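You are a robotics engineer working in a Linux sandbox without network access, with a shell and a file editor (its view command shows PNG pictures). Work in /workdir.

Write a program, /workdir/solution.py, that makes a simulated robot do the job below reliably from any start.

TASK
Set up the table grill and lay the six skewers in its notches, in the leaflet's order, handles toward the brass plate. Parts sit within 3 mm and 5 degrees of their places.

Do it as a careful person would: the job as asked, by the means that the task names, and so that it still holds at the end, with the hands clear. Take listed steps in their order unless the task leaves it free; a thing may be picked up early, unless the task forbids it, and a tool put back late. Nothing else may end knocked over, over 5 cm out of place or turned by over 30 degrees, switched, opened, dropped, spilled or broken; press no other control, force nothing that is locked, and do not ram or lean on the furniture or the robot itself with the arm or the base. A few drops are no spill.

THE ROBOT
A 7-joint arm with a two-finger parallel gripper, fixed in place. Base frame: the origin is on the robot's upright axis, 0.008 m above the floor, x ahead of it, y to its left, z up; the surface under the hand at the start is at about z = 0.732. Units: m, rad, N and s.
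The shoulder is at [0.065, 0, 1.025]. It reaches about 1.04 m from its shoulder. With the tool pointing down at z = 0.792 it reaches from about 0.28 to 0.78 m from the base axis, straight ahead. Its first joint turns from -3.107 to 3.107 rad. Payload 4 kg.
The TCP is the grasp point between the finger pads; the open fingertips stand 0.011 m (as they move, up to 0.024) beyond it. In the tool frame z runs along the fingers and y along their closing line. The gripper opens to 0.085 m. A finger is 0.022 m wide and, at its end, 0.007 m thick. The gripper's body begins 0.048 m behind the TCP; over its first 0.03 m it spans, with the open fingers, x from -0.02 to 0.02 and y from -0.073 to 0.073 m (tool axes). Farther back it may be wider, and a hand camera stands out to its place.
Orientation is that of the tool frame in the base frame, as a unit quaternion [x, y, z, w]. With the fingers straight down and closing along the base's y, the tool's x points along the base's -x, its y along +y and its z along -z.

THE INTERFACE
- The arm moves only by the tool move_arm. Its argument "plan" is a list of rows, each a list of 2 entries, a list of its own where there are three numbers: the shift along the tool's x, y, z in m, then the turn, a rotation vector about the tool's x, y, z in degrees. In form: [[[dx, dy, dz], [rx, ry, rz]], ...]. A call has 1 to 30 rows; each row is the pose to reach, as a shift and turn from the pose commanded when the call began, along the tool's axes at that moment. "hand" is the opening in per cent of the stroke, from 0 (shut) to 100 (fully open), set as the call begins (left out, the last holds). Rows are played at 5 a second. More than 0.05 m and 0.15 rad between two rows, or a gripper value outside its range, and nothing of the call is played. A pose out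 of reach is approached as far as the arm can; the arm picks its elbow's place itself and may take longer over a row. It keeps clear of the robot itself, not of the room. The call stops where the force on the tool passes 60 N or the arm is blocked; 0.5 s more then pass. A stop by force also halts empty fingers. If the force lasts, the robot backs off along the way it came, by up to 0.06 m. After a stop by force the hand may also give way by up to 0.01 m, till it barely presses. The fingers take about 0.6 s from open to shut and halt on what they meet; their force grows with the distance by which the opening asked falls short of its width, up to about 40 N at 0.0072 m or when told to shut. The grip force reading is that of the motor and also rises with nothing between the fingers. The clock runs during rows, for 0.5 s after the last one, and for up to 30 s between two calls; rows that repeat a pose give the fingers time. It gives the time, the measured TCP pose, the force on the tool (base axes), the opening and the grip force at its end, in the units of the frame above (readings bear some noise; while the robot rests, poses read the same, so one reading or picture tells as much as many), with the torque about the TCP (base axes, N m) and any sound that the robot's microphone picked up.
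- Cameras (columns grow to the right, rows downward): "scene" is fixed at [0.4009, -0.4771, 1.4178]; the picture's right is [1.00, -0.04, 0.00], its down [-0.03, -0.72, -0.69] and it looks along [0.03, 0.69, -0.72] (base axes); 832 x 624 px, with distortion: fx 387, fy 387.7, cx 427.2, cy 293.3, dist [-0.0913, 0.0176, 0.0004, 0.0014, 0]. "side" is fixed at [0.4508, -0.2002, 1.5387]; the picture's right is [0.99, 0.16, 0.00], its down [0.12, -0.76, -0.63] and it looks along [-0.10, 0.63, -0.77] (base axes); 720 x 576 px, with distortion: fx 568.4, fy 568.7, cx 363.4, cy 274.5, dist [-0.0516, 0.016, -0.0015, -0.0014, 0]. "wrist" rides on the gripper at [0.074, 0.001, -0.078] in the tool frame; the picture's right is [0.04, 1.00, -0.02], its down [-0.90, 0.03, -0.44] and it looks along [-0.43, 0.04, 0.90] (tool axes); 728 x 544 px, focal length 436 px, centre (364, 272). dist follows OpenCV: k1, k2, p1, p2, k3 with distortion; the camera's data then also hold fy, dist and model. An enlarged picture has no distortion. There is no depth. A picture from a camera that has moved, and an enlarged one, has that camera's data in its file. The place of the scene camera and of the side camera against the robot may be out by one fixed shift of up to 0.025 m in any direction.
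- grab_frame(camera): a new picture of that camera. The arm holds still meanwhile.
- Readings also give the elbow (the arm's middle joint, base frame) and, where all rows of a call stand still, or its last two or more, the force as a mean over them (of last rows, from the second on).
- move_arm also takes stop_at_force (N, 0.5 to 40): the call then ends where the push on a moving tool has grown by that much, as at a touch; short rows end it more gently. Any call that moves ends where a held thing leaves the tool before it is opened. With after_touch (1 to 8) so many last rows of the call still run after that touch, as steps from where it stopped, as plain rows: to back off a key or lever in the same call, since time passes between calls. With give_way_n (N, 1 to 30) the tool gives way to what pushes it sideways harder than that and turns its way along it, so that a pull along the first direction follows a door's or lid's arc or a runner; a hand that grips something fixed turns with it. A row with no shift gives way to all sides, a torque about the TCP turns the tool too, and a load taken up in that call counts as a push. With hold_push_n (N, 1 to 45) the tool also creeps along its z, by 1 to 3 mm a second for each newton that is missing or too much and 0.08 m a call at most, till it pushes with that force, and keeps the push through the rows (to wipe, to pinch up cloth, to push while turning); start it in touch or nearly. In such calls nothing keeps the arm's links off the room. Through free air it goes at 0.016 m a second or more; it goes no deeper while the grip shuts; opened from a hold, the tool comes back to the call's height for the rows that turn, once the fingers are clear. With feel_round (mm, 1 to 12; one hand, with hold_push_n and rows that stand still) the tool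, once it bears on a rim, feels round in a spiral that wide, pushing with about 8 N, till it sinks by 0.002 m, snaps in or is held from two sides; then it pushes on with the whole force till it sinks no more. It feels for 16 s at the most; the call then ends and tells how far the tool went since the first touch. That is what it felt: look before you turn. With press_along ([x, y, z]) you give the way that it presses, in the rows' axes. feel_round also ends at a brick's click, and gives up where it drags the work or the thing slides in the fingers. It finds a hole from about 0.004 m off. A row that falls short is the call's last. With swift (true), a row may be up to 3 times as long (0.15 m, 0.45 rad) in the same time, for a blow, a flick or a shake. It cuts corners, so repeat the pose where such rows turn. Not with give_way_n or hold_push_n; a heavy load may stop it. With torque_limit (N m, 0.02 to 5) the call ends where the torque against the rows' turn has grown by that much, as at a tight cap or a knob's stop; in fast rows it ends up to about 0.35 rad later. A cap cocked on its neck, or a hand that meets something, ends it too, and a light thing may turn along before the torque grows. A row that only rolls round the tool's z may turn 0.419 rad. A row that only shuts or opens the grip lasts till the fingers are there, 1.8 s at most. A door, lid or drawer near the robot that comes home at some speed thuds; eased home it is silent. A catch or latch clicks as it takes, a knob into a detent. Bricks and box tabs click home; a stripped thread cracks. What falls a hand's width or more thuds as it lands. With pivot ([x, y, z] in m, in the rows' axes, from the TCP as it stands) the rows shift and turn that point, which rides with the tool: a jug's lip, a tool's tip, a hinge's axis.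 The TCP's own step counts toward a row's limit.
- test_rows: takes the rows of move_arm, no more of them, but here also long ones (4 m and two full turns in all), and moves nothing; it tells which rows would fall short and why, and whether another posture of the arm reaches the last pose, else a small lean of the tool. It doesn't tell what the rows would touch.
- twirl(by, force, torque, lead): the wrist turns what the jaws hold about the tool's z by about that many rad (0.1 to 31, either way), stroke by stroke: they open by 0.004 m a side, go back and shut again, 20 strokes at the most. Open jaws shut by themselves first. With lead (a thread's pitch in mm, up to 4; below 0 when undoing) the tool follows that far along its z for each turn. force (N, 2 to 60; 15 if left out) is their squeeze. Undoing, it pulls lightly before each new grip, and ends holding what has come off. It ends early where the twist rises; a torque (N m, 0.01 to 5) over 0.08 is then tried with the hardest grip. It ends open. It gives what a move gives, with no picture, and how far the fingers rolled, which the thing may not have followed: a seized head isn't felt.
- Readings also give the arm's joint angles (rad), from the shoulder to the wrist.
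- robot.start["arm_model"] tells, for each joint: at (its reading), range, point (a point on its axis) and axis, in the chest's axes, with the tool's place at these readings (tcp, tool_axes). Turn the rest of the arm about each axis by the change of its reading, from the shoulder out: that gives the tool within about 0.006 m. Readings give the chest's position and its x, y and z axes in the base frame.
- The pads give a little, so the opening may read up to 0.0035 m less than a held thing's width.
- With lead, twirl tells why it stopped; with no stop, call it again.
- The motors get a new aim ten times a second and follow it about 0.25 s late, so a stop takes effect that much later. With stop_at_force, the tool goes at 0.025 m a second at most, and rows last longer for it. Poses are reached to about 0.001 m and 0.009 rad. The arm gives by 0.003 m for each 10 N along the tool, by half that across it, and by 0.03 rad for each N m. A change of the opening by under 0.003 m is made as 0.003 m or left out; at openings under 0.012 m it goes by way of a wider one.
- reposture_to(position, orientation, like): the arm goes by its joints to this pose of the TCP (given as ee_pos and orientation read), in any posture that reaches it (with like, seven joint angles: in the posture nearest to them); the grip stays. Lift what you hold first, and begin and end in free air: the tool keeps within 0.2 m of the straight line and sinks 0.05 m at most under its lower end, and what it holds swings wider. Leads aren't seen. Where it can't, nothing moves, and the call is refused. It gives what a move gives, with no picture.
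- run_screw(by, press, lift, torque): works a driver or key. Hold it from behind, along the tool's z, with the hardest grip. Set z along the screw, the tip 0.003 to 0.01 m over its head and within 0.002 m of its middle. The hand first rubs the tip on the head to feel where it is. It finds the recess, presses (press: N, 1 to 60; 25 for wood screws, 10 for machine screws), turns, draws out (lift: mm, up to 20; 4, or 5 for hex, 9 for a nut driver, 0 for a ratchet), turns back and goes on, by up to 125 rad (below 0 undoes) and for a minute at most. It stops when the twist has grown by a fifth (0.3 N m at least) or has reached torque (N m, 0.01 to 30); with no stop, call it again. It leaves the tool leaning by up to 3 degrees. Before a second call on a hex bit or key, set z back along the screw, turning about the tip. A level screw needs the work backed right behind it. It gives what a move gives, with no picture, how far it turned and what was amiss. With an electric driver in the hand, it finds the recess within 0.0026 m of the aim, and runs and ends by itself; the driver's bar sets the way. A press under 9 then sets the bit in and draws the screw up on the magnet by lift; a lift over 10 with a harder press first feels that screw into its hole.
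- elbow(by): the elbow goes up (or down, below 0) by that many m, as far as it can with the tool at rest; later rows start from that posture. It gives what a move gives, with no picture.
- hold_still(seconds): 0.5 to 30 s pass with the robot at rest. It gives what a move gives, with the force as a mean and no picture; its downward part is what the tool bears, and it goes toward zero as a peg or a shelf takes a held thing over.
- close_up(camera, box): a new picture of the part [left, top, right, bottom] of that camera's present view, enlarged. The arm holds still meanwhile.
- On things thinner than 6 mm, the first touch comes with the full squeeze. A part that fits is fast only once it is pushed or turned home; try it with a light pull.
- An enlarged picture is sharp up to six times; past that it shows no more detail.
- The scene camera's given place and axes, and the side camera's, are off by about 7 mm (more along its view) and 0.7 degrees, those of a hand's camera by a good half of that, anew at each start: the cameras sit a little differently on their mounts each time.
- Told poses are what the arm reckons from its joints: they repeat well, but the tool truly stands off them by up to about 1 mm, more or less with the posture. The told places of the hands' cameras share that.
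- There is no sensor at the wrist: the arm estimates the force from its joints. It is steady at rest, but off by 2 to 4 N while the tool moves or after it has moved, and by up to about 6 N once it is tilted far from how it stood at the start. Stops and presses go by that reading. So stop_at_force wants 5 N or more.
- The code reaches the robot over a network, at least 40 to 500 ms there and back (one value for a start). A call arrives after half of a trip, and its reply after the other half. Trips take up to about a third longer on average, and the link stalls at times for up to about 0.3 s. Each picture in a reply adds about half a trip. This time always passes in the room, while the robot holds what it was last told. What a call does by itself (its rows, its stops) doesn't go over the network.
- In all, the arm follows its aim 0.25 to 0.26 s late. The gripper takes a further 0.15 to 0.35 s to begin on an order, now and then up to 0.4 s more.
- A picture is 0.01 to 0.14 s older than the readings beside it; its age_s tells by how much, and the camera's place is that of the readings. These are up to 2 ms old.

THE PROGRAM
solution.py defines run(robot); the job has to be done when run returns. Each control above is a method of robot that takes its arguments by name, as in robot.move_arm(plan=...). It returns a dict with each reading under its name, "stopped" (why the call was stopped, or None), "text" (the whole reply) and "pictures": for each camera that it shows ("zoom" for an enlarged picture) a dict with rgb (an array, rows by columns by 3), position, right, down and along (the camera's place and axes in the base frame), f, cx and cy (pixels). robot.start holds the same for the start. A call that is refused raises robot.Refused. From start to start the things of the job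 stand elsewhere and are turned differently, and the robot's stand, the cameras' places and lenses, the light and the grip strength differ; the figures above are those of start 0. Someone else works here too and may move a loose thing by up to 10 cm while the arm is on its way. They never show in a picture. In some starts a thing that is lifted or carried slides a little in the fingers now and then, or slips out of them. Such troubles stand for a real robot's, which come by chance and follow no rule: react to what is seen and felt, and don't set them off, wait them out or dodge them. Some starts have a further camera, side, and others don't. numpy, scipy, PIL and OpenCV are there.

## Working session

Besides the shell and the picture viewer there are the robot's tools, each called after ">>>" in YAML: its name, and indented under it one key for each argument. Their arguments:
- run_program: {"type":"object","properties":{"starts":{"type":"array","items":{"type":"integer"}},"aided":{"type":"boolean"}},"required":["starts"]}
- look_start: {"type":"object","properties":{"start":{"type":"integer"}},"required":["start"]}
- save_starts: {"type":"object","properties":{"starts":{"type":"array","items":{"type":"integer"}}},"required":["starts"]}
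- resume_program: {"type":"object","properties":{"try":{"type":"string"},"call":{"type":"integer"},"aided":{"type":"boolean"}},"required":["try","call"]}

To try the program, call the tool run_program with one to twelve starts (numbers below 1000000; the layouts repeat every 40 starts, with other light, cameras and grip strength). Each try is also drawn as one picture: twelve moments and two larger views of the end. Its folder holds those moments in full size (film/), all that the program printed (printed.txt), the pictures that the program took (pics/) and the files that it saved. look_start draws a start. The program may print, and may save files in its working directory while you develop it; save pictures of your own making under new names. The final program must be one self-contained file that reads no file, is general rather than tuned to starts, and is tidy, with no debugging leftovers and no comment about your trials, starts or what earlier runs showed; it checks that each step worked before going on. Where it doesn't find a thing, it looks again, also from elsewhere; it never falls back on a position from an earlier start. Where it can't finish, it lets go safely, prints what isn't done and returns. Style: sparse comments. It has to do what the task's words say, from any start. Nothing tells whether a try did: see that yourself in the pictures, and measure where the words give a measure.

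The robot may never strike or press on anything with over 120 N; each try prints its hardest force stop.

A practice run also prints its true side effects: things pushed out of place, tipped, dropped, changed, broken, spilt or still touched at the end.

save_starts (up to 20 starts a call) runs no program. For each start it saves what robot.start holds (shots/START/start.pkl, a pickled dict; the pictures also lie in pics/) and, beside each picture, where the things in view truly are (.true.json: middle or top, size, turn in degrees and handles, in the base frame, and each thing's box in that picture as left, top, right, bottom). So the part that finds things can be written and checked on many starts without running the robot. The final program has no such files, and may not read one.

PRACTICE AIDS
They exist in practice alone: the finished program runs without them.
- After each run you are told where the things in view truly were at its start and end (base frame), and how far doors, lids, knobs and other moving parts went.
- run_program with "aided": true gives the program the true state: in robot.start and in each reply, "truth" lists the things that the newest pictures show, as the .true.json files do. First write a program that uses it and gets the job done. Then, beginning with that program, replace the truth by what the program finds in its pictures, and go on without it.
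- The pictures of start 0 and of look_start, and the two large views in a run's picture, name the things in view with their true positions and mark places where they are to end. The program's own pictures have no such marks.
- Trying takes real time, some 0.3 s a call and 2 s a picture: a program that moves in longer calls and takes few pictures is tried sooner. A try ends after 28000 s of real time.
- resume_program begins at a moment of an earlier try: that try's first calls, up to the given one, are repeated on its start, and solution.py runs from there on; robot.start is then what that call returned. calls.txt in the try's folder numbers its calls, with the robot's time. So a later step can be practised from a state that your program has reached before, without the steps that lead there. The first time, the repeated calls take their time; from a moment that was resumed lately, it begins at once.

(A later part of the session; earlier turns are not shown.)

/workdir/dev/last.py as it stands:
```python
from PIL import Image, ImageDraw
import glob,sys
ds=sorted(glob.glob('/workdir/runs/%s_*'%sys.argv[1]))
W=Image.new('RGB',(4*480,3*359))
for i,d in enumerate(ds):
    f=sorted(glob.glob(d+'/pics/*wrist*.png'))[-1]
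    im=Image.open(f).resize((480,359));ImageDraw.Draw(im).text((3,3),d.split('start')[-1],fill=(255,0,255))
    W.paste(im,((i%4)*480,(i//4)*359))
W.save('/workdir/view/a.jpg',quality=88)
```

>>> run_program:
  starts: [2002,2005,2008,2010,2013,2016,2019,2020,2023,2024,2027,2028]

```text
start 2002: the program ran to its end; ended at 646 s after 408 calls; force stops 0; side effects: none; picture: runs/039_start2002/film.png
truly, at the start (base frame, m): table grill middle [0.494, 0.422, 0.788], turned -72.0 degrees; charcoal basket middle [0.159, 0.517, 0.77], turned -40.0 degrees; charcoal basket middle [0.49, 0.037, 0.77], turned 22.0 degrees; notched rail middle [0.317, 0.216, 0.758], turned -59.0 degrees; notched rail middle [0.345, 0.295, 0.758], turned -67.0 degrees; mince skewer middle [0.651, 0.196, 0.76], turned -76.0 degrees; chicken skewer middle [0.286, 0.697, 0.76], turned 132.0 degrees; pepper skewer middle [0.336, 0.6, 0.76], turned 115.0 degrees; mince skewer middle [0.646, 0.142, 0.76], turned 115.0 degrees; chicken skewer middle [0.628, 0.236, 0.76], turned -68.0 degrees; pepper skewer middle [0.308, 0.646, 0.76], turned -52.0 degrees; oblong plate middle [0.326, 0.647, 0.748], turned -58.0 degrees
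truly, at the end (base frame, m): table grill middle [0.494, 0.422, 0.788], turned -72.0 degrees; charcoal basket middle [0.475, 0.482, 0.795], turned -72.0 degrees; charcoal basket middle [0.515, 0.361, 0.795], turned 108.0 degrees; notched rail middle [0.442, 0.405, 0.831], turned -72.0 degrees; notched rail middle [0.547, 0.439, 0.831], turned -72.0 degrees; mince skewer middle [0.44, 0.507, 0.835], turned -72.0 degrees; chicken skewer middle [0.489, 0.359, 0.835], turned -72.0 degrees; pepper skewer middle [0.465, 0.432, 0.835], turned -72.0 degrees; mince skewer middle [0.477, 0.396, 0.835], turned -71.0 degrees; chicken skewer middle [0.453, 0.469, 0.835], turned -72.0 degrees; pepper skewer middle [0.5, 0.322, 0.835], turned -72.0 degrees; grill leaflet middle [0.636, 0.599, 0.878], turned -58.0 degrees; oblong plate middle [0.326, 0.647, 0.748], turned -58.0 degrees
truly, parts that move: white pastry box inner wall turns from 90 (shut) to 0 (open) degrees: 0 at the start, 0 to 0 on the way, 0 at the end
The grill is set up and the six skewers lie in its notches.

start 2005: the program ran to its end; ended at 719 s after 479 calls; force stops 0; side effects: none; picture: runs/039_start2005/film.png
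truly, at the start (base frame, m): table grill middle [0.478, 0.402, 0.777], turned 131.0 degrees; charcoal basket middle [0.111, 0.473, 0.76], turned -137.0 degrees; charcoal basket middle [0.446, 0.067, 0.76], turned -160.0 degrees; notched rail middle [0.26, 0.251, 0.748], turned 136.0 degrees; notched rail middle [0.397, 0.293, 0.748], turned -37.0 degrees; mince skewer middle [0.625, 0.197, 0.75], turned -35.0 degrees; chicken skewer middle [0.642, 0.155, 0.75], turned 141.0 degrees; pepper skewer middle [0.323, 0.559, 0.75], turned 149.0 degrees; mince skewer middle [0.246, 0.627, 0.75], turned 155.0 degrees; chicken skewer middle [0.293, 0.609, 0.75], turned -39.0 degrees; pepper skewer middle [0.575, 0.203, 0.75], turned -45.0 degrees
truly, at the end (base frame, m): table grill middle [0.478, 0.402, 0.777], turned 131.0 degrees; charcoal basket middle [0.439, 0.45, 0.784], turned 131.0 degrees; charcoal basket middle [0.519, 0.356, 0.784], turned 131.0 degrees; notched rail middle [0.439, 0.367, 0.819], turned 131.0 degrees; notched rail middle [0.519, 0.437, 0.819], turned 131.0 degrees; mince skewer middle [0.558, 0.347, 0.823], turned 131.0 degrees; chicken skewer middle [0.534, 0.375, 0.823], turned 131.0 degrees; pepper skewer middle [0.435, 0.488, 0.823], turned 131.0 degrees; mince skewer middle [0.484, 0.431, 0.823], turned 131.0 degrees; chicken skewer middle [0.46, 0.46, 0.823], turned 131.0 degrees; pepper skewer middle [0.509, 0.403, 0.823], turned 131.0 degrees; grill leaflet middle [0.691, 0.53, 0.869], turned -50.0 degrees; oblong plate middle [0.625, 0.189, 0.739], turned -34.0 degrees; oblong plate middle [0.294, 0.6, 0.739], turned -39.0 degrees
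basket 1: it is no longer where it was seen.
The grill is set up and the six skewers lie in its notches.

start 2008: the program ran to its end; ended at 797 s after 443 calls; force stops 0; side effects: none; picture: runs/039_start2008/film.png
truly, at the start (base frame, m): table grill middle [0.569, -0.035, 0.786], turned -61.0 degrees; charcoal basket middle [0.335, 0.147, 0.768], turned -78.0 degrees; charcoal basket middle [0.419, -0.354, 0.768], turned -91.0 degrees; notched rail middle [0.337, -0.082, 0.757], turned 88.0 degrees; notched rail middle [0.407, -0.036, 0.757], turned -96.0 degrees; mince skewer middle [0.481, 0.263, 0.759], turned -82.0 degrees; chicken skewer middle [0.6, -0.314, 0.759], turned -83.0 degrees; pepper skewer middle [0.568, -0.257, 0.759], turned 102.0 degrees; mince skewer middle [0.489, 0.324, 0.759], turned 95.0 degrees; chicken skewer middle [0.522, 0.207, 0.759], turned 82.0 degrees; pepper skewer middle [0.594, -0.353, 0.759], turned 93.0 degrees; oblong plate middle [0.6, -0.294, 0.748], turned -71.0 degrees; grill leaflet middle [0.803, 0.005, 0.878], turned -86.0 degrees; crescent pastry middle [0.583, -0.509, 0.76], turned -80.0 degrees; round biscuit middle [0.513, -0.54, 0.759], turned -65.0 degrees; long blue dish middle [0.513, -0.54, 0.749], turned -65.0 degrees
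truly, at the end (base frame, m): table grill middle [0.569, -0.035, 0.786], turned -61.0 degrees; charcoal basket middle [0.54, 0.017, 0.793], turned -61.0 degrees; charcoal basket middle [0.599, -0.089, 0.793], turned -61.0 degrees; notched rail middle [0.522, -0.061, 0.828], turned 119.0 degrees; notched rail middle [0.617, -0.01, 0.828], turned -61.0 degrees; mince skewer middle [0.503, 0.035, 0.832], turned -61.0 degrees; chicken skewer middle [0.576, -0.096, 0.832], turned -61.0 degrees; pepper skewer middle [0.538, -0.03, 0.832], turned -62.0 degrees; mince skewer middle [0.557, -0.064, 0.832], turned -61.0 degrees; chicken skewer middle [0.522, 0.003, 0.832], turned -61.0 degrees; pepper skewer middle [0.593, -0.13, 0.832], turned -61.0 degrees; grill leaflet middle [0.803, 0.005, 0.878], turned -86.0 degrees; oblong plate middle [0.507, 0.269, 0.748], turned -86.0 degrees; oblong plate middle [0.6, -0.294, 0.748], turned -71.0 degrees
rail 1: it is no longer where it was seen.
The grill is set up and the six skewers lie in its notches.

start 2010: the program ran to its end; ended at 607 s after 405 calls; force stops 0; side effects: none; picture: runs/039_start2010/film.png
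truly, at the start (base frame, m): table grill middle [0.362, 0.579, 0.784], turned -17.0 degrees; charcoal basket middle [0.029, 0.592, 0.766], turned 52.0 degrees; charcoal basket middle [0.414, 0.254, 0.766], turned -48.0 degrees; notched rail middle [0.206, 0.39, 0.754], turned -37.0 degrees; notched rail middle [0.245, 0.486, 0.754], turned 141.0 degrees; mince skewer middle [0.145, 0.751, 0.756], turned 147.0 degrees; chicken skewer middle [0.171, 0.717, 0.756], turned 138.0 degrees; pepper skewer middle [0.605, 0.366, 0.756], turned 111.0 degrees; mince skewer middle [0.587, 0.401, 0.756], turned -62.0 degrees; chicken skewer middle [0.545, 0.455, 0.756], turned 135.0 degrees; pepper skewer middle [0.094, 0.769, 0.756], turned 131.0 degrees; oblong plate middle [0.571, 0.407, 0.745], turned -50.0 degrees; triangle pastry middle [0.688, 0.19, 0.755], turned -53.0 degrees; round biscuit middle [0.754, 0.22, 0.756], turned -65.0 degrees; long blue dish middle [0.754, 0.22, 0.746], turned -65.0 degrees
truly, at the end (base frame, m): table grill middle [0.362, 0.579, 0.784], turned -17.0 degrees; charcoal basket middle [0.301, 0.598, 0.791], turned -17.0 degrees; charcoal basket middle [0.422, 0.56, 0.791], turned -16.0 degrees; notched rail middle [0.346, 0.526, 0.827], turned 163.0 degrees; notched rail middle [0.378, 0.631, 0.827], turned -17.0 degrees; mince skewer middle [0.263, 0.582, 0.831], turned -17.0 degrees; chicken skewer middle [0.3, 0.571, 0.831], turned -17.0 degrees; pepper skewer middle [0.448, 0.526, 0.831], turned -17.0 degrees; mince skewer middle [0.373, 0.548, 0.831], turned -17.0 degrees; chicken skewer middle [0.411, 0.538, 0.831], turned -17.0 degrees; pepper skewer middle [0.337, 0.56, 0.831], turned -16.0 degrees; grill leaflet middle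 [0.57, 0.717, 0.875], turned -38.0 degrees; oblong plate middle [0.135, 0.749, 0.745], turned -42.0 degrees; oblong plate middle [0.571, 0.407, 0.745], turned -50.0 degrees
truly, parts that move: white pastry box inner wall turns from 90 (shut) to 0 (open) degrees: 0 at the start, 0 to 0 on the way, 0 at the end
The grill is set up and the six skewers lie in its notches.

start 2013: the program ran to its end; ended at 706 s after 421 calls; force stops 0; side effects: none; picture: runs/039_start2013/film.png
truly, at the start (base frame, m): table grill middle [0.464, 0.386, 0.771], turned -70.0 degrees; charcoal basket middle [0.124, 0.404, 0.754], turned -57.0 degrees; charcoal basket middle [0.492, -0.003, 0.754], turned 162.0 degrees; notched rail middle [0.403, 0.269, 0.742], turned -55.0 degrees; notched rail middle [0.308, 0.181, 0.742], turned 125.0 degrees; mince skewer middle [0.606, 0.141, 0.744], turned 150.0 degrees; chicken skewer middle [0.697, 0.069, 0.744], turned -34.0 degrees; pepper skewer middle [0.239, 0.611, 0.744], turned 127.0 degrees; mince skewer middle [0.314, 0.546, 0.744], turned -44.0 degrees; chicken skewer middle [0.295, 0.593, 0.744], turned 120.0 degrees; pepper skewer middle [0.651, 0.105, 0.744], turned 146.0 degrees
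truly, at the end (base frame, m): table grill middle [0.464, 0.386, 0.771], turned -70.0 degrees; charcoal basket middle [0.442, 0.445, 0.778], turned -69.0 degrees; charcoal basket middle [0.485, 0.328, 0.778], turned 110.0 degrees; notched rail middle [0.515, 0.406, 0.813], turned -70.0 degrees; notched rail middle [0.415, 0.368, 0.813], turned 110.0 degrees; mince skewer middle [0.448, 0.361, 0.817], turned -70.0 degrees; chicken skewer middle [0.462, 0.326, 0.817], turned -70.0 degrees; pepper skewer middle [0.436, 0.397, 0.817], turned -70.0 degrees; mince skewer middle [0.409, 0.467, 0.817], turned -70.0 degrees; chicken skewer middle [0.422, 0.432, 0.817], turned -70.0 degrees; pepper skewer middle [0.474, 0.29, 0.817], turned -70.0 degrees; oblong plate middle [0.283, 0.586, 0.733], turned -45.0 degrees; grill leaflet middle [0.674, 0.517, 0.863], turned -46.0 degrees
The grill is set up and the six skewers lie in its notches.

start 2016: the program ran to its end; ended at 937 s after 503 calls; force stops 0; side effects: none; picture: runs/039_start2016/film.png
truly, at the start (base frame, m): table grill middle [0.447, 0.42, 0.776], turned -24.0 degrees; charcoal basket middle [0.148, 0.437, 0.759], turned -61.0 degrees; charcoal basket middle [0.587, 0.048, 0.759], turned 65.0 degrees; notched rail middle [0.339, 0.253, 0.748], turned -30.0 degrees; notched rail middle [0.442, 0.289, 0.748], turned -39.0 degrees; mince skewer middle [0.257, 0.561, 0.749], turned -53.0 degrees; chicken skewer middle [0.693, 0.214, 0.749], turned 140.0 degrees; pepper skewer middle [0.235, 0.597, 0.749], turned 133.0 degrees; mince skewer middle [0.74, 0.201, 0.749], turned -37.0 degrees; chicken skewer middle [0.654, 0.258, 0.749], turned 135.0 degrees; pepper skewer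 middle [0.186, 0.626, 0.749], turned -55.0 degrees; oblong plate middle [0.694, 0.242, 0.738], turned -43.0 degrees
truly, at the end (base frame, m): table grill middle [0.447, 0.42, 0.776], turned -24.0 degrees; charcoal basket middle [0.391, 0.445, 0.783], turned -23.0 degrees; charcoal basket middle [0.504, 0.395, 0.783], turned 156.0 degrees; notched rail middle [0.426, 0.37, 0.818], turned -24.0 degrees; notched rail middle [0.469, 0.468, 0.818], turned -24.0 degrees; mince skewer middle [0.351, 0.435, 0.822], turned -24.0 degrees; chicken skewer middle [0.489, 0.375, 0.822], turned -24.0 degrees; pepper skewer middle [0.421, 0.405, 0.822], turned -23.0 degrees; mince skewer middle [0.456, 0.39, 0.822], turned -24.0 degrees; chicken skewer middle [0.387, 0.42, 0.822], turned -24.0 degrees; pepper skewer middle [0.524, 0.36, 0.822], turned -23.0 degrees; grill leaflet middle [0.512, 0.681, 0.868], turned -42.0 degrees; oblong plate middle [0.234, 0.607, 0.738], turned -48.0 degrees
skewer 4 (mince): it slipped out of the fingers.
The grill is set up and the six skewers lie in its notches.

start 2019: the program ran to its end; ended at 746 s after 503 calls; force stops 0; side effects: none; picture: runs/039_start2019/film.png
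truly, at the start (base frame, m): table grill middle [0.367, 0.505, 0.791], turned -3.0 degrees; charcoal basket middle [0.007, 0.544, 0.773], turned -92.0 degrees; charcoal basket middle [0.411, 0.215, 0.773], turned 51.0 degrees; notched rail middle [0.204, 0.319, 0.762], turned -44.0 degrees; notched rail middle [0.25, 0.402, 0.762], turned -36.0 degrees; mince skewer middle [0.186, 0.681, 0.764], turned 168.0 degrees; chicken skewer middle [0.587, 0.317, 0.764], turned -22.0 degrees; pepper skewer middle [0.141, 0.709, 0.764], turned 170.0 degrees; mince skewer middle [0.622, 0.302, 0.764], turned -22.0 degrees; chicken skewer middle [0.543, 0.338, 0.764], turned 161.0 degrees; pepper skewer middle [0.22, 0.673, 0.764], turned 174.0 degrees
truly, at the end (base frame, m): table grill middle [0.367, 0.505, 0.791], turned -3.0 degrees; charcoal basket middle [0.304, 0.509, 0.798], turned 177.0 degrees; charcoal basket middle [0.431, 0.501, 0.798], turned 177.0 degrees; notched rail middle [0.365, 0.45, 0.834], turned 177.0 degrees; notched rail middle [0.371, 0.559, 0.834], turned 177.0 degrees; mince skewer middle [0.271, 0.484, 0.838], turned -3.0 degrees; chicken skewer middle [0.424, 0.478, 0.838], turned -3.0 degrees; pepper skewer middle [0.463, 0.475, 0.838], turned -3.0 degrees; mince skewer middle [0.387, 0.481, 0.838], turned -3.0 degrees; chicken skewer middle [0.31, 0.483, 0.838], turned -3.0 degrees; pepper skewer middle [0.348, 0.481, 0.838], turned -3.0 degrees; oblong plate middle [0.178, 0.688, 0.753], turned -19.0 degrees; grill leaflet middle [0.497, 0.731, 0.882], turned -40.0 degrees; oblong plate middle [0.58, 0.333, 0.753], turned -24.0 degrees
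skewer 4 (mince): it slipped out of the fingers.
skewer 4 (mince): it slipped out of the fingers.
The grill is set up and the six skewers lie in its notches.

start 2020: the program ran to its end; ended at 641 s after 413 calls; force stops 0; side effects: none; picture: runs/039_start2020/film.png
truly, at the start (base frame, m): table grill middle [0.5, 0.403, 0.789], turned 132.0 degrees; charcoal basket middle [0.202, 0.511, 0.772], turned -163.0 degrees; charcoal basket middle [0.54, 0.082, 0.772], turned -33.0 degrees; notched rail middle [0.344, 0.304, 0.76], turned -44.0 degrees; notched rail middle [0.443, 0.274, 0.76], turned -52.0 degrees; mince skewer middle [0.668, 0.173, 0.762], turned -30.0 degrees; chicken skewer middle [0.34, 0.629, 0.762], turned 111.0 degrees; pepper skewer middle [0.341, 0.672, 0.762], turned 111.0 degrees; mince skewer middle [0.702, 0.153, 0.762], turned 140.0 degrees; chicken skewer middle [0.637, 0.213, 0.762], turned 145.0 degrees; pepper skewer middle [0.393, 0.594, 0.762], turned -51.0 degrees
truly, at the end (base frame, m): table grill middle [0.5, 0.403, 0.789], turned 132.0 degrees; charcoal basket middle [0.459, 0.448, 0.796], turned 132.0 degrees; charcoal basket middle [0.541, 0.357, 0.796], turned -48.0 degrees; notched rail middle [0.461, 0.367, 0.83], turned -48.0 degrees; notched rail middle [0.539, 0.438, 0.83], turned 132.0 degrees; mince skewer middle [0.581, 0.35, 0.834], turned 132.0 degrees; chicken skewer middle [0.481, 0.461, 0.834], turned 132.0 degrees; pepper skewer middle [0.456, 0.488, 0.834], turned 132.0 degrees; mince skewer middle [0.506, 0.433, 0.834], turned 132.0 degrees; chicken skewer middle [0.556, 0.378, 0.834], turned 132.0 degrees; pepper skewer middle [0.531, 0.406, 0.834], turned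 132.0 degrees; grill leaflet middle [0.713, 0.552, 0.881], turned -49.0 degrees; oblong plate middle [0.684, 0.186, 0.751], turned -40.0 degrees; oblong plate middle [0.357, 0.636, 0.751], turned -66.0 degrees
The grill is set up and the six skewers lie in its notches.

start 2023: the program ran to its end; ended at 692 s after 419 calls; force stops 0; side effects: none; picture: runs/039_start2023/film.png
truly, at the start (base frame, m): table grill middle [0.539, 0.41, 0.783], turned 137.0 degrees; charcoal basket middle [0.217, 0.495, 0.765], turned 161.0 degrees; charcoal basket middle [0.545, 0.141, 0.765], turned -40.0 degrees; notched rail middle [0.36, 0.299, 0.754], turned 130.0 degrees; notched rail middle [0.429, 0.328, 0.754], turned -52.0 degrees; mince skewer middle [0.73, 0.203, 0.755], turned 123.0 degrees; chicken skewer middle [0.333, 0.615, 0.755], turned 130.0 degrees; pepper skewer middle [0.425, 0.553, 0.755], turned -38.0 degrees; mince skewer middle [0.767, 0.173, 0.755], turned 122.0 degrees; chicken skewer middle [0.716, 0.247, 0.755], turned 120.0 degrees; pepper skewer middle [0.377, 0.572, 0.755], turned -41.0 degrees
truly, at the end (base frame, m): table grill middle [0.539, 0.41, 0.783], turned 137.0 degrees; charcoal basket middle [0.491, 0.454, 0.791], turned 137.0 degrees; charcoal basket middle [0.586, 0.367, 0.791], turned -43.0 degrees; notched rail middle [0.502, 0.369, 0.827], turned -43.0 degrees; notched rail middle [0.577, 0.451, 0.827], turned 137.0 degrees; mince skewer middle [0.629, 0.363, 0.831], turned 137.0 degrees; chicken skewer middle [0.513, 0.469, 0.831], turned 137.0 degrees; pepper skewer middle [0.57, 0.415, 0.831], turned 137.0 degrees; mince skewer middle [0.542, 0.442, 0.831], turned 137.0 degrees;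 chicken skewer middle [0.6, 0.389, 0.831], turned 138.0 degrees; pepper skewer middle [0.485, 0.495, 0.831], turned 137.0 degrees; oblong plate middle [0.74, 0.206, 0.744], turned -60.0 degrees; grill leaflet middle [0.705, 0.638, 0.874], turned -39.0 degrees; oblong plate middle [0.383, 0.597, 0.744], turned -46.0 degrees
The grill is set up and the six skewers lie in its notches.

start 2024: the program ran to its end; ended at 617 s after 428 calls; force stops 0; side effects: none; picture: runs/039_start2024/film.png
truly, at the start (base frame, m): table grill middle [0.492, 0.36, 0.777], turned -71.0 degrees; charcoal basket middle [0.172, 0.356, 0.76], turned 142.0 degrees; charcoal basket middle [0.477, 0.021, 0.76], turned 140.0 degrees; notched rail middle [0.293, 0.183, 0.748], turned -44.0 degrees; notched rail middle [0.39, 0.256, 0.748], turned 113.0 degrees; mince skewer middle [0.224, 0.573, 0.75], turned -39.0 degrees; chicken skewer middle [0.281, 0.512, 0.75], turned 138.0 degrees; pepper skewer middle [0.252, 0.548, 0.75], turned -35.0 degrees; mince skewer middle [0.666, 0.092, 0.75], turned 127.0 degrees; chicken skewer middle [0.631, 0.121, 0.75], turned 125.0 degrees; pepper skewer middle [0.701, 0.049, 0.75], turned 132.0 degrees; triangle pastry middle [0.691, -0.154, 0.749], turned -18.0 degrees; round biscuit middle [0.727, -0.093, 0.75], turned -30.0 degrees; long blue dish middle [0.727, -0.093, 0.74], turned -30.0 degrees
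truly, at the end (base frame, m): table grill middle [0.492, 0.36, 0.777], turned -71.0 degrees; charcoal basket middle [0.473, 0.419, 0.784], turned 109.0 degrees; charcoal basket middle [0.512, 0.302, 0.784], turned 109.0 degrees; notched rail middle [0.442, 0.343, 0.819], turned 109.0 degrees; notched rail middle [0.544, 0.377, 0.819], turned 108.0 degrees; mince skewer middle [0.438, 0.442, 0.824], turned -72.0 degrees; chicken skewer middle [0.451, 0.406, 0.824], turned -72.0 degrees; pepper skewer middle [0.463, 0.371, 0.824], turned -71.0 degrees; mince skewer middle [0.475, 0.334, 0.824], turned -72.0 degrees; chicken skewer middle [0.487, 0.298, 0.824], turned -71.0 degrees; pepper skewer middle [0.5, 0.262, 0.824], turned -71.0 degrees; grill leaflet middle [0.642, 0.527, 0.869], turned -45.0 degrees; oblong plate middle [0.259, 0.564, 0.739], turned -39.0 degrees
The grill is set up and the six skewers lie in its notches.

start 2027: the program ran to its end; ended at 1076 s after 554 calls; force stops 0; side effects: none; picture: runs/039_start2027/film.png
truly, at the start (base frame, m): table grill middle [0.646, -0.093, 0.777], turned 80.0 degrees; charcoal basket middle [0.453, 0.145, 0.759], turned -99.0 degrees; charcoal basket middle [0.398, -0.338, 0.759], turned -101.0 degrees; notched rail middle [0.404, -0.068, 0.747], turned -111.0 degrees; notched rail middle [0.468, -0.077, 0.747], turned -105.0 degrees; mince skewer middle [0.692, 0.13, 0.749], turned 83.0 degrees; chicken skewer middle [0.588, -0.418, 0.749], turned -102.0 degrees; pepper skewer middle [0.683, 0.18, 0.749], turned -96.0 degrees; mince skewer middle [0.7, 0.225, 0.749], turned -90.0 degrees; chicken skewer middle [0.617, -0.374, 0.749], turned 82.0 degrees; pepper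 skewer middle [0.623, -0.327, 0.749], turned -96.0 degrees; oblong plate middle [0.683, 0.18, 0.738], turned -96.0 degrees
truly, at the end (base frame, m): table grill middle [0.646, -0.093, 0.777], turned 80.0 degrees; charcoal basket middle [0.636, -0.156, 0.784], turned -100.0 degrees; charcoal basket middle [0.656, -0.031, 0.784], turned -100.0 degrees; notched rail middle [0.592, -0.084, 0.819], turned -100.0 degrees; notched rail middle [0.7, -0.102, 0.819], turned -100.0 degrees; mince skewer middle [0.655, -0.192, 0.824], turned 80.0 degrees; chicken skewer middle [0.681, -0.04, 0.824], turned 80.0 degrees; pepper skewer middle [0.687, -0.003, 0.824], turned 80.0 degrees; mince skewer middle [0.675, -0.079, 0.824], turned 80.0 degrees; chicken skewer middle [0.661, -0.154, 0.824], turned 80.0 degrees; pepper skewer middle [0.668, -0.116, 0.824], turned 80.0 degrees; grill leaflet middle [0.886, -0.217, 0.868], turned -94.0 degrees; oblong plate middle [0.606, -0.384, 0.738], turned -101.0 degrees
basket 1: it is no longer where it was seen.
rail 1: it slipped out of the fingers.
The grill is set up and the six skewers lie in its notches.

start 2028: the program ran to its end; ended at 622 s after 445 calls; force stops 0; side effects: none; picture: runs/039_start2028/film.png
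truly, at the start (base frame, m): table grill middle [0.404, 0.517, 0.777], turned -29.0 degrees; charcoal basket middle [0.026, 0.533, 0.759], turned -36.0 degrees; charcoal basket middle [0.495, 0.138, 0.759], turned 87.0 degrees; notched rail middle [0.281, 0.323, 0.747], turned -27.0 degrees; notched rail middle [0.352, 0.385, 0.747], turned -34.0 degrees; mince skewer middle [0.564, 0.344, 0.748], turned 153.0 degrees; chicken skewer middle [0.154, 0.66, 0.748], turned -13.0 degrees; pepper skewer middle [0.108, 0.671, 0.748], turned 159.0 degrees; mince skewer middle [0.654, 0.271, 0.748], turned 155.0 degrees; chicken skewer middle [0.61, 0.333, 0.748], turned 160.0 degrees; pepper skewer middle [0.214, 0.637, 0.748], turned -24.0 degrees; oblong plate middle [0.162, 0.668, 0.737], turned -27.0 degrees
truly, at the end (base frame, m): table grill middle [0.404, 0.517, 0.777], turned -29.0 degrees; charcoal basket middle [0.347, 0.548, 0.785], turned -29.0 degrees; charcoal basket middle [0.461, 0.485, 0.785], turned 151.0 degrees; notched rail middle [0.377, 0.466, 0.822], turned -29.0 degrees; notched rail middle [0.432, 0.566, 0.822], turned -29.0 degrees; mince skewer middle [0.304, 0.541, 0.826], turned -29.0 degrees; chicken skewer middle [0.34, 0.523, 0.826], turned -29.0 degrees; pepper skewer middle [0.478, 0.445, 0.826], turned -29.0 degrees; mince skewer middle [0.41, 0.483, 0.826], turned -29.0 degrees; chicken skewer middle [0.445, 0.464, 0.826], turned -29.0 degrees; pepper skewer middle [0.374, 0.504, 0.826], turned -29.0 degrees; grill leaflet middle [0.526, 0.704, 0.867], turned -33.0 degrees; oblong plate middle [0.162, 0.668, 0.737], turned -27.0 degrees; oblong plate middle [0.619, 0.313, 0.737], turned -23.0 degrees
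basket 2: it is no longer where it was seen.
The grill is set up and the six skewers lie in its notches.
```

```bash
cd /workdir && cat dev/ends.py; head -2 dev/ends/030.txt
```

```text
import sys,json,glob,numpy as np
D=np.pi/180
def rot(a): return np.array([[np.cos(a),-np.sin(a),0],[np.sin(a),np.cos(a),0],[0,0,1]])
for f in sys.argv[1:]:
  for line in open('dev/ends/%s.txt'%f):
    s,rest=line.split(' ',1);T=[(p.split()[0],np.array(p.split()[1:],float)) for p in rest.split(';')]
    k=[t['size'][0]/.3 for j in glob.glob('shots/%s/pics/*.true.json'%s)+glob.glob('shots/%d/pics/*.true.json'%(int(s)%40)) for t in json.load(open(j))['things'] if t['name']=='table grill'][0]
    g=T[0][1];P=[(n,rot(-g[3]*D)@(v[:3]-g[:3]+[0,0,.0431*k])*1e3,v[3]-g[3]) for n,v in T[1:]]
    want=[('b',(-65.7,0,51),180),('b',(65.7,0,51),180),('r',(0,56.9,87.7),180),('r',(0,-56.9,87.7),180)]+[(n,(x,-25.5,92.3),360) for n,x in zip('mcpmcp',range(-100,101,40))]
    m=[]
    for n,w,turn in want:
        w=np.array(w)*k;p=min((p for p in P if p[0]==n),key=lambda p:np.linalg.norm(p[1]-w));m.append((w,p[1],(p[2]+turn/2)%turn-turn/2))
    a=np.clip(sum(w[0]*p[1]-w[1]*p[0] for w,p,_ in m[:4])/sum(w[:2]@w[:2] for w,_,_ in m[:4]),-.5*D,.5*D)
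    e=[np.linalg.norm(rot(-a)@p-w) for w,p,_ in m];raw=max(np.linalg.norm(p-w) for w,p,_ in m);y=max(abs(x[2]) for x in m)
    print(s,'k%.3f'%k,'OK  ' if max(e)<3 and y<5 else 'FAIL',' '.join('%.1f'%x for x in e),'| raw max %.1f mm, yaw %.0f'%(raw,y))
1001 g .551 .39 .784 -62; b .521 .442 .791 118; b .58 .335 .791 -62; r .505 .365 .826 118; r .599 .415 .826 -62; m .539 .361 .83 -61; c .504 .429 .83 -62; p .575 .296 .83 -62; m .485 .461 .83 -62; c .558 .33 .83 -62; p .521 .395 .83 -62
1004 g .413 .387 .782 -34; b .363 .421 .789 -34; b .464 .354 .789 -34; r .384 .344 .823 -34; r .443 .43 .823 146; m .324 .418 .828 -34; c .354 .399 .828 -34; p .385 .377 .828 -34; m .416 .357 .828 -34; c .446 .336 .828 -35; p .477 .316 .828 -35
```

```bash
cd /workdir && cat > dev/ends/039.txt <<'E'
2002 g .494 .422 .788 -72; b .475 .482 .795 -72; b .515 .361 .795 108; r .442 .405 .831 -72; r .547 .439 .831 -72; m .44 .507 .835 -72; c .489 .359 .835 -72; p .465 .432 .835 -72; m .477 .396 .835 -71; c .453 .469 .835 -72; p .5 .322 .835 -72
2005 g .478 .402 .777 131; b .439 .45 .784 131; b .519 .356 .784 131; r .439 .367 .819 131; r .519 .437 .819 131; m .558 .347 .823 131; c .534 .375 .823 131; p .435 .488 .823 131; m .484 .431 .823 131; c .46 .46 .823 131; p .509 .403 .823 131
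2008 g .569 -.035 .786 -61; b .54 .017 .793 -61; b .599 -.089 .793 -61; r .522 -.061 .828 119; r .617 -.01 .828 -61; m .503 .035 .832 -61; c .576 -.096 .832 -61; p .538 -.03 .832 -62; m .557 -.064 .832 -61; c .522 .003 .832 -61; p .593 -.13 .832 -61
2010 g .362 .579 .784 -17; b .301 .598 .791 -17; b .422 .56 .791 -16; r .346 .526 .827 163; r .378 .631 .827 -17; m .263 .582 .831 -17; c .3 .571 .831 -17; p .448 .526 .831 -17; m .373 .548 .831 -17; c .411 .538 .831 -17; p .337 .56 .831 -16
2013 g .464 .386 .771 -70; b .442 .445 .778 -69; b .485 .328 .778 110; r .515 .406 .813 -70; r .415 .368 .813 110; m .448 .361 .817 -70; c .462 .326 .817 -70; p .436 .397 .817 -70; m .409 .467 .817 -70; c .422 .432 .817 -70; p .474 .29 .817 -70
2016 g .447 .42 .776 -24; b .391 .445 .783 -23; b .504 .395 .783 156; r .426 .37 .818 -24; r .469 .468 .818 -24; m .351 .435 .822 -24; c .489 .375 .822 -24; p .421 .405 .822 -23; m .456 .39 .822 -24; c .387 .42 .822 -24; p .524 .36 .822 -23
2019 g .367 .505 .791 -3; b .304 .509 .798 177; b .431 .501 .798 177; r .365 .45 .834 177; r .371 .559 .834 177; m .271 .484 .838 -3; c .424 .478 .838 -3; p .463 .475 .838 -3; m .387 .481 .838 -3; c .31 .483 .838 -3; p .348 .481 .838 -3
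2020 g .5 .403 .789 132; b .459 .448 .796 132; b .541 .357 .796 -48; r .461 .367 .83 -48; r .539 .438 .83 132; m .581 .35 .834 132; c .481 .461 .834 132; p .456 .488 .834 132; m .506 .433 .834 132; c .556 .378 .834 132; p .531 .406 .834 132
2023 g .539 .41 .783 137; b .491 .454 .791 137; b .586 .367 .791 -43; r .502 .369 .827 -43; r .577 .451 .827 137; m .629 .363 .831 137; c .513 .469 .831 137; p .57 .415 .831 137; m .542 .442 .831 137; c .6 .389 .831 138; p .485 .495 .831 137
2024 g .492 .36 .777 -71; b .473 .419 .784 109; b .512 .302 .784 109; r .442 .343 .819 109; r .544 .377 .819 108; m .438 .442 .824 -72; c .451 .406 .824 -72; p .463 .371 .824 -71; m .475 .334 .824 -72; c .487 .298 .824 -71; p .5 .262 .824 -71
2027 g .646 -.093 .777 80; b .636 -.156 .784 -100; b .656 -.031 .784 -100; r .592 -.084 .819 -100; r .7 -.102 .819 -100; m .655 -.192 .824 80; c .681 -.04 .824 80; p .687 -.003 .824 80; m .675 -.079 .824 80; c .661 -.154 .824 80; p .668 -.116 .824 80
2028 g .404 .517 .777 -29; b .347 .548 .785 -29; b .461 .485 .785 151; r .377 .466 .822 -29; r .432 .566 .822 -29; m .304 .541 .826 -29; c .34 .523 .826 -29; p .478 .445 .826 -29; m .41 .483 .826 -29; c .445 .464 .826 -29; p .374 .504 .826 -29
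E
python dev/ends.py 039; python dev/last.py 039
```

```text
2002 k0.970 OK   1.2 1.4 0.6 0.6 0.9 1.1 1.2 0.9 0.8 1.0 | raw max 1.5 mm, yaw 1
2005 k0.937 OK   1.1 1.8 1.4 0.7 0.9 1.2 0.8 0.8 0.6 0.6 | raw max 2.1 mm, yaw 0
2008 k0.937 OK   2.1 0.6 1.4 0.5 0.7 1.0 1.1 1.1 1.0 1.4 | raw max 2.0 mm, yaw 1
2010 k0.963 OK   0.9 0.8 0.4 0.7 2.1 1.8 1.5 1.9 1.2 1.7 | raw max 1.9 mm, yaw 1
2013 k0.940 OK   1.3 0.7 1.6 1.3 1.4 1.6 2.1 1.0 1.5 0.6 | raw max 1.9 mm, yaw 1
2016 k0.933 OK   0.5 1.0 0.9 1.5 1.3 1.2 1.0 1.7 0.7 1.3 | raw max 1.8 mm, yaw 1
2019 k0.960 OK   0.6 1.2 0.9 1.4 2.6 2.2 1.8 2.8 1.3 1.7 | raw max 2.6 mm, yaw 0
2020 k0.927 OK   0.9 0.4 0.7 0.5 1.4 1.4 1.5 1.2 1.3 1.0 | raw max 1.6 mm, yaw 0
2023 k0.977 OK   0.5 1.0 0.7 0.6 1.3 1.0 0.3 0.7 1.1 1.4 | raw max 2.1 mm, yaw 1
2024 k0.947 OK   0.9 1.1 0.9 1.1 1.2 0.5 0.8 0.6 0.7 1.1 | raw max 1.4 mm, yaw 1
2027 k0.960 OK   1.1 0.7 0.8 0.8 0.8 0.5 1.1 1.9 1.4 1.2 | raw max 1.7 mm, yaw 0
2028 k0.997 OK   0.7 0.5 1.1 1.5 1.9 0.9 0.5 2.3 2.1 1.9 | raw max 2.3 mm, yaw 0
```

View /workdir/view/a.jpg

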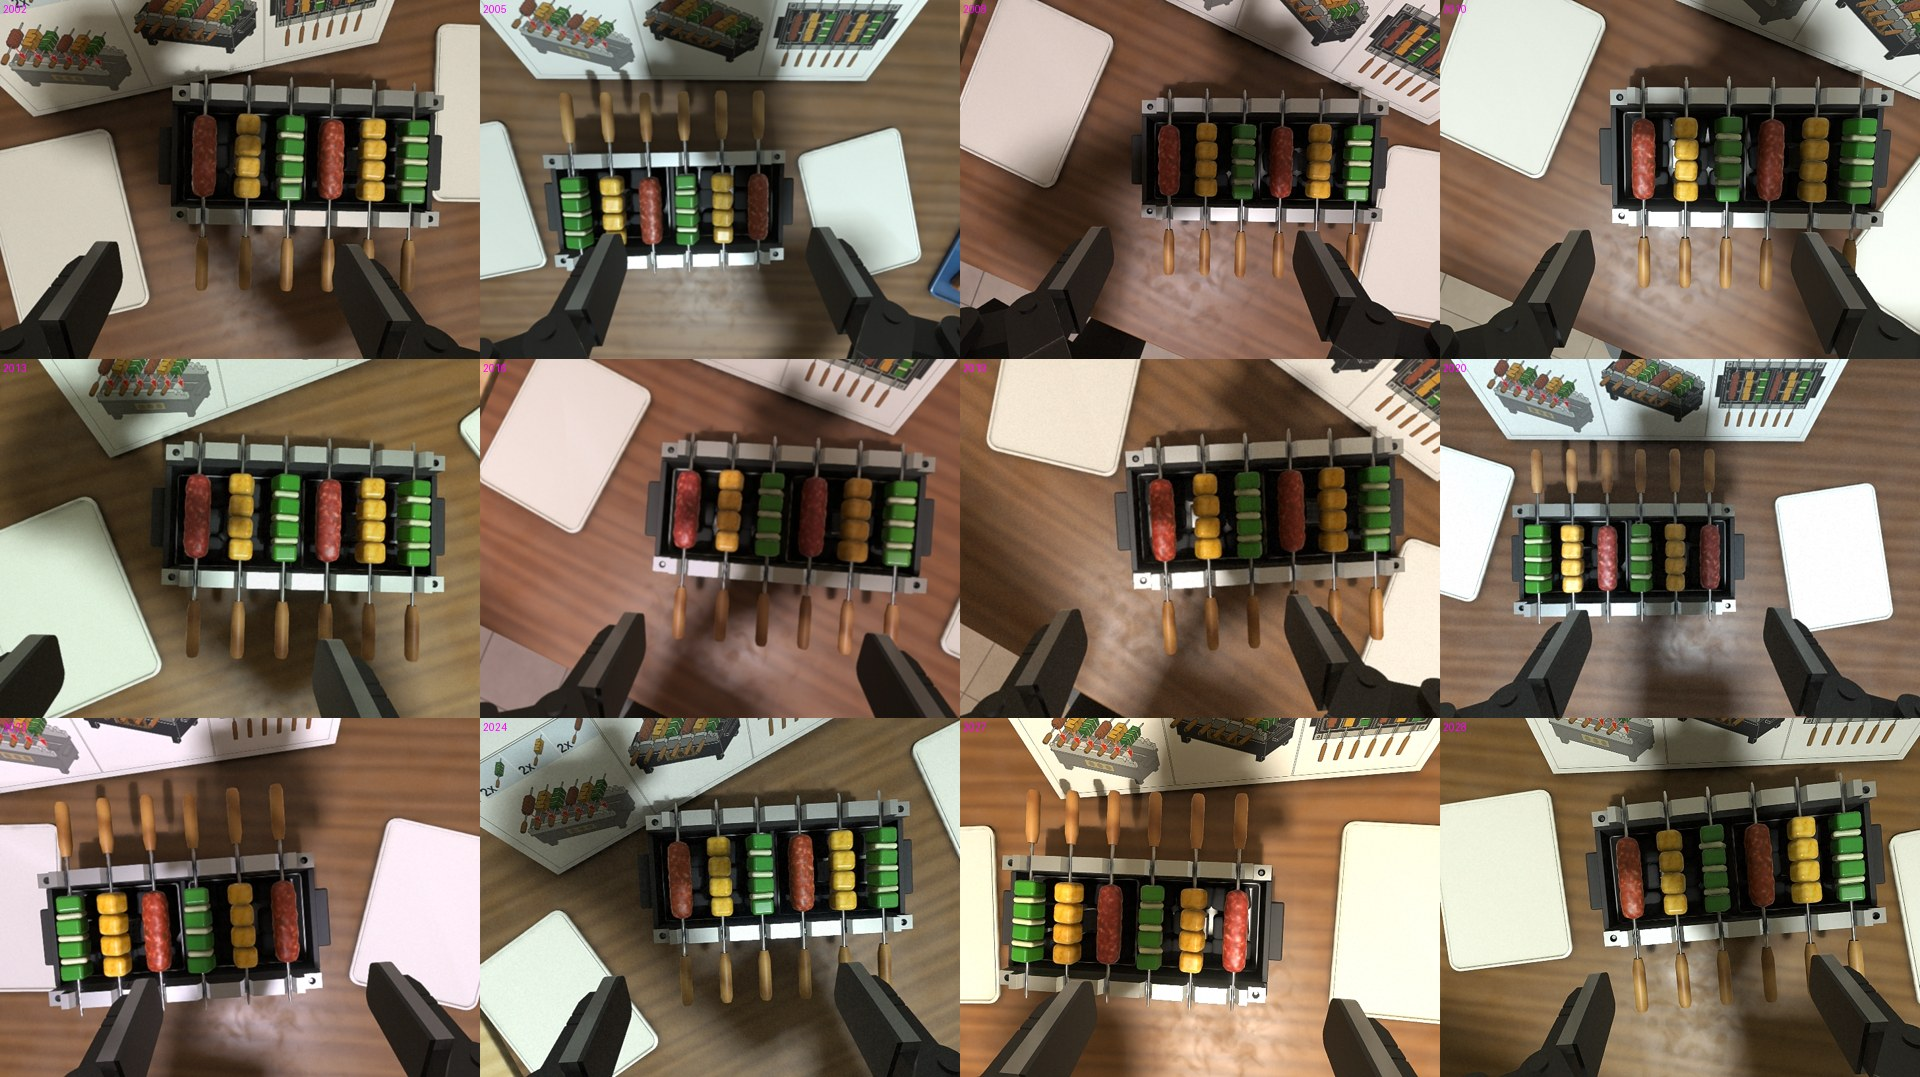

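```bash
cd /workdir; cmp solution.py old/final_039.py
```

```text
(no output)
```

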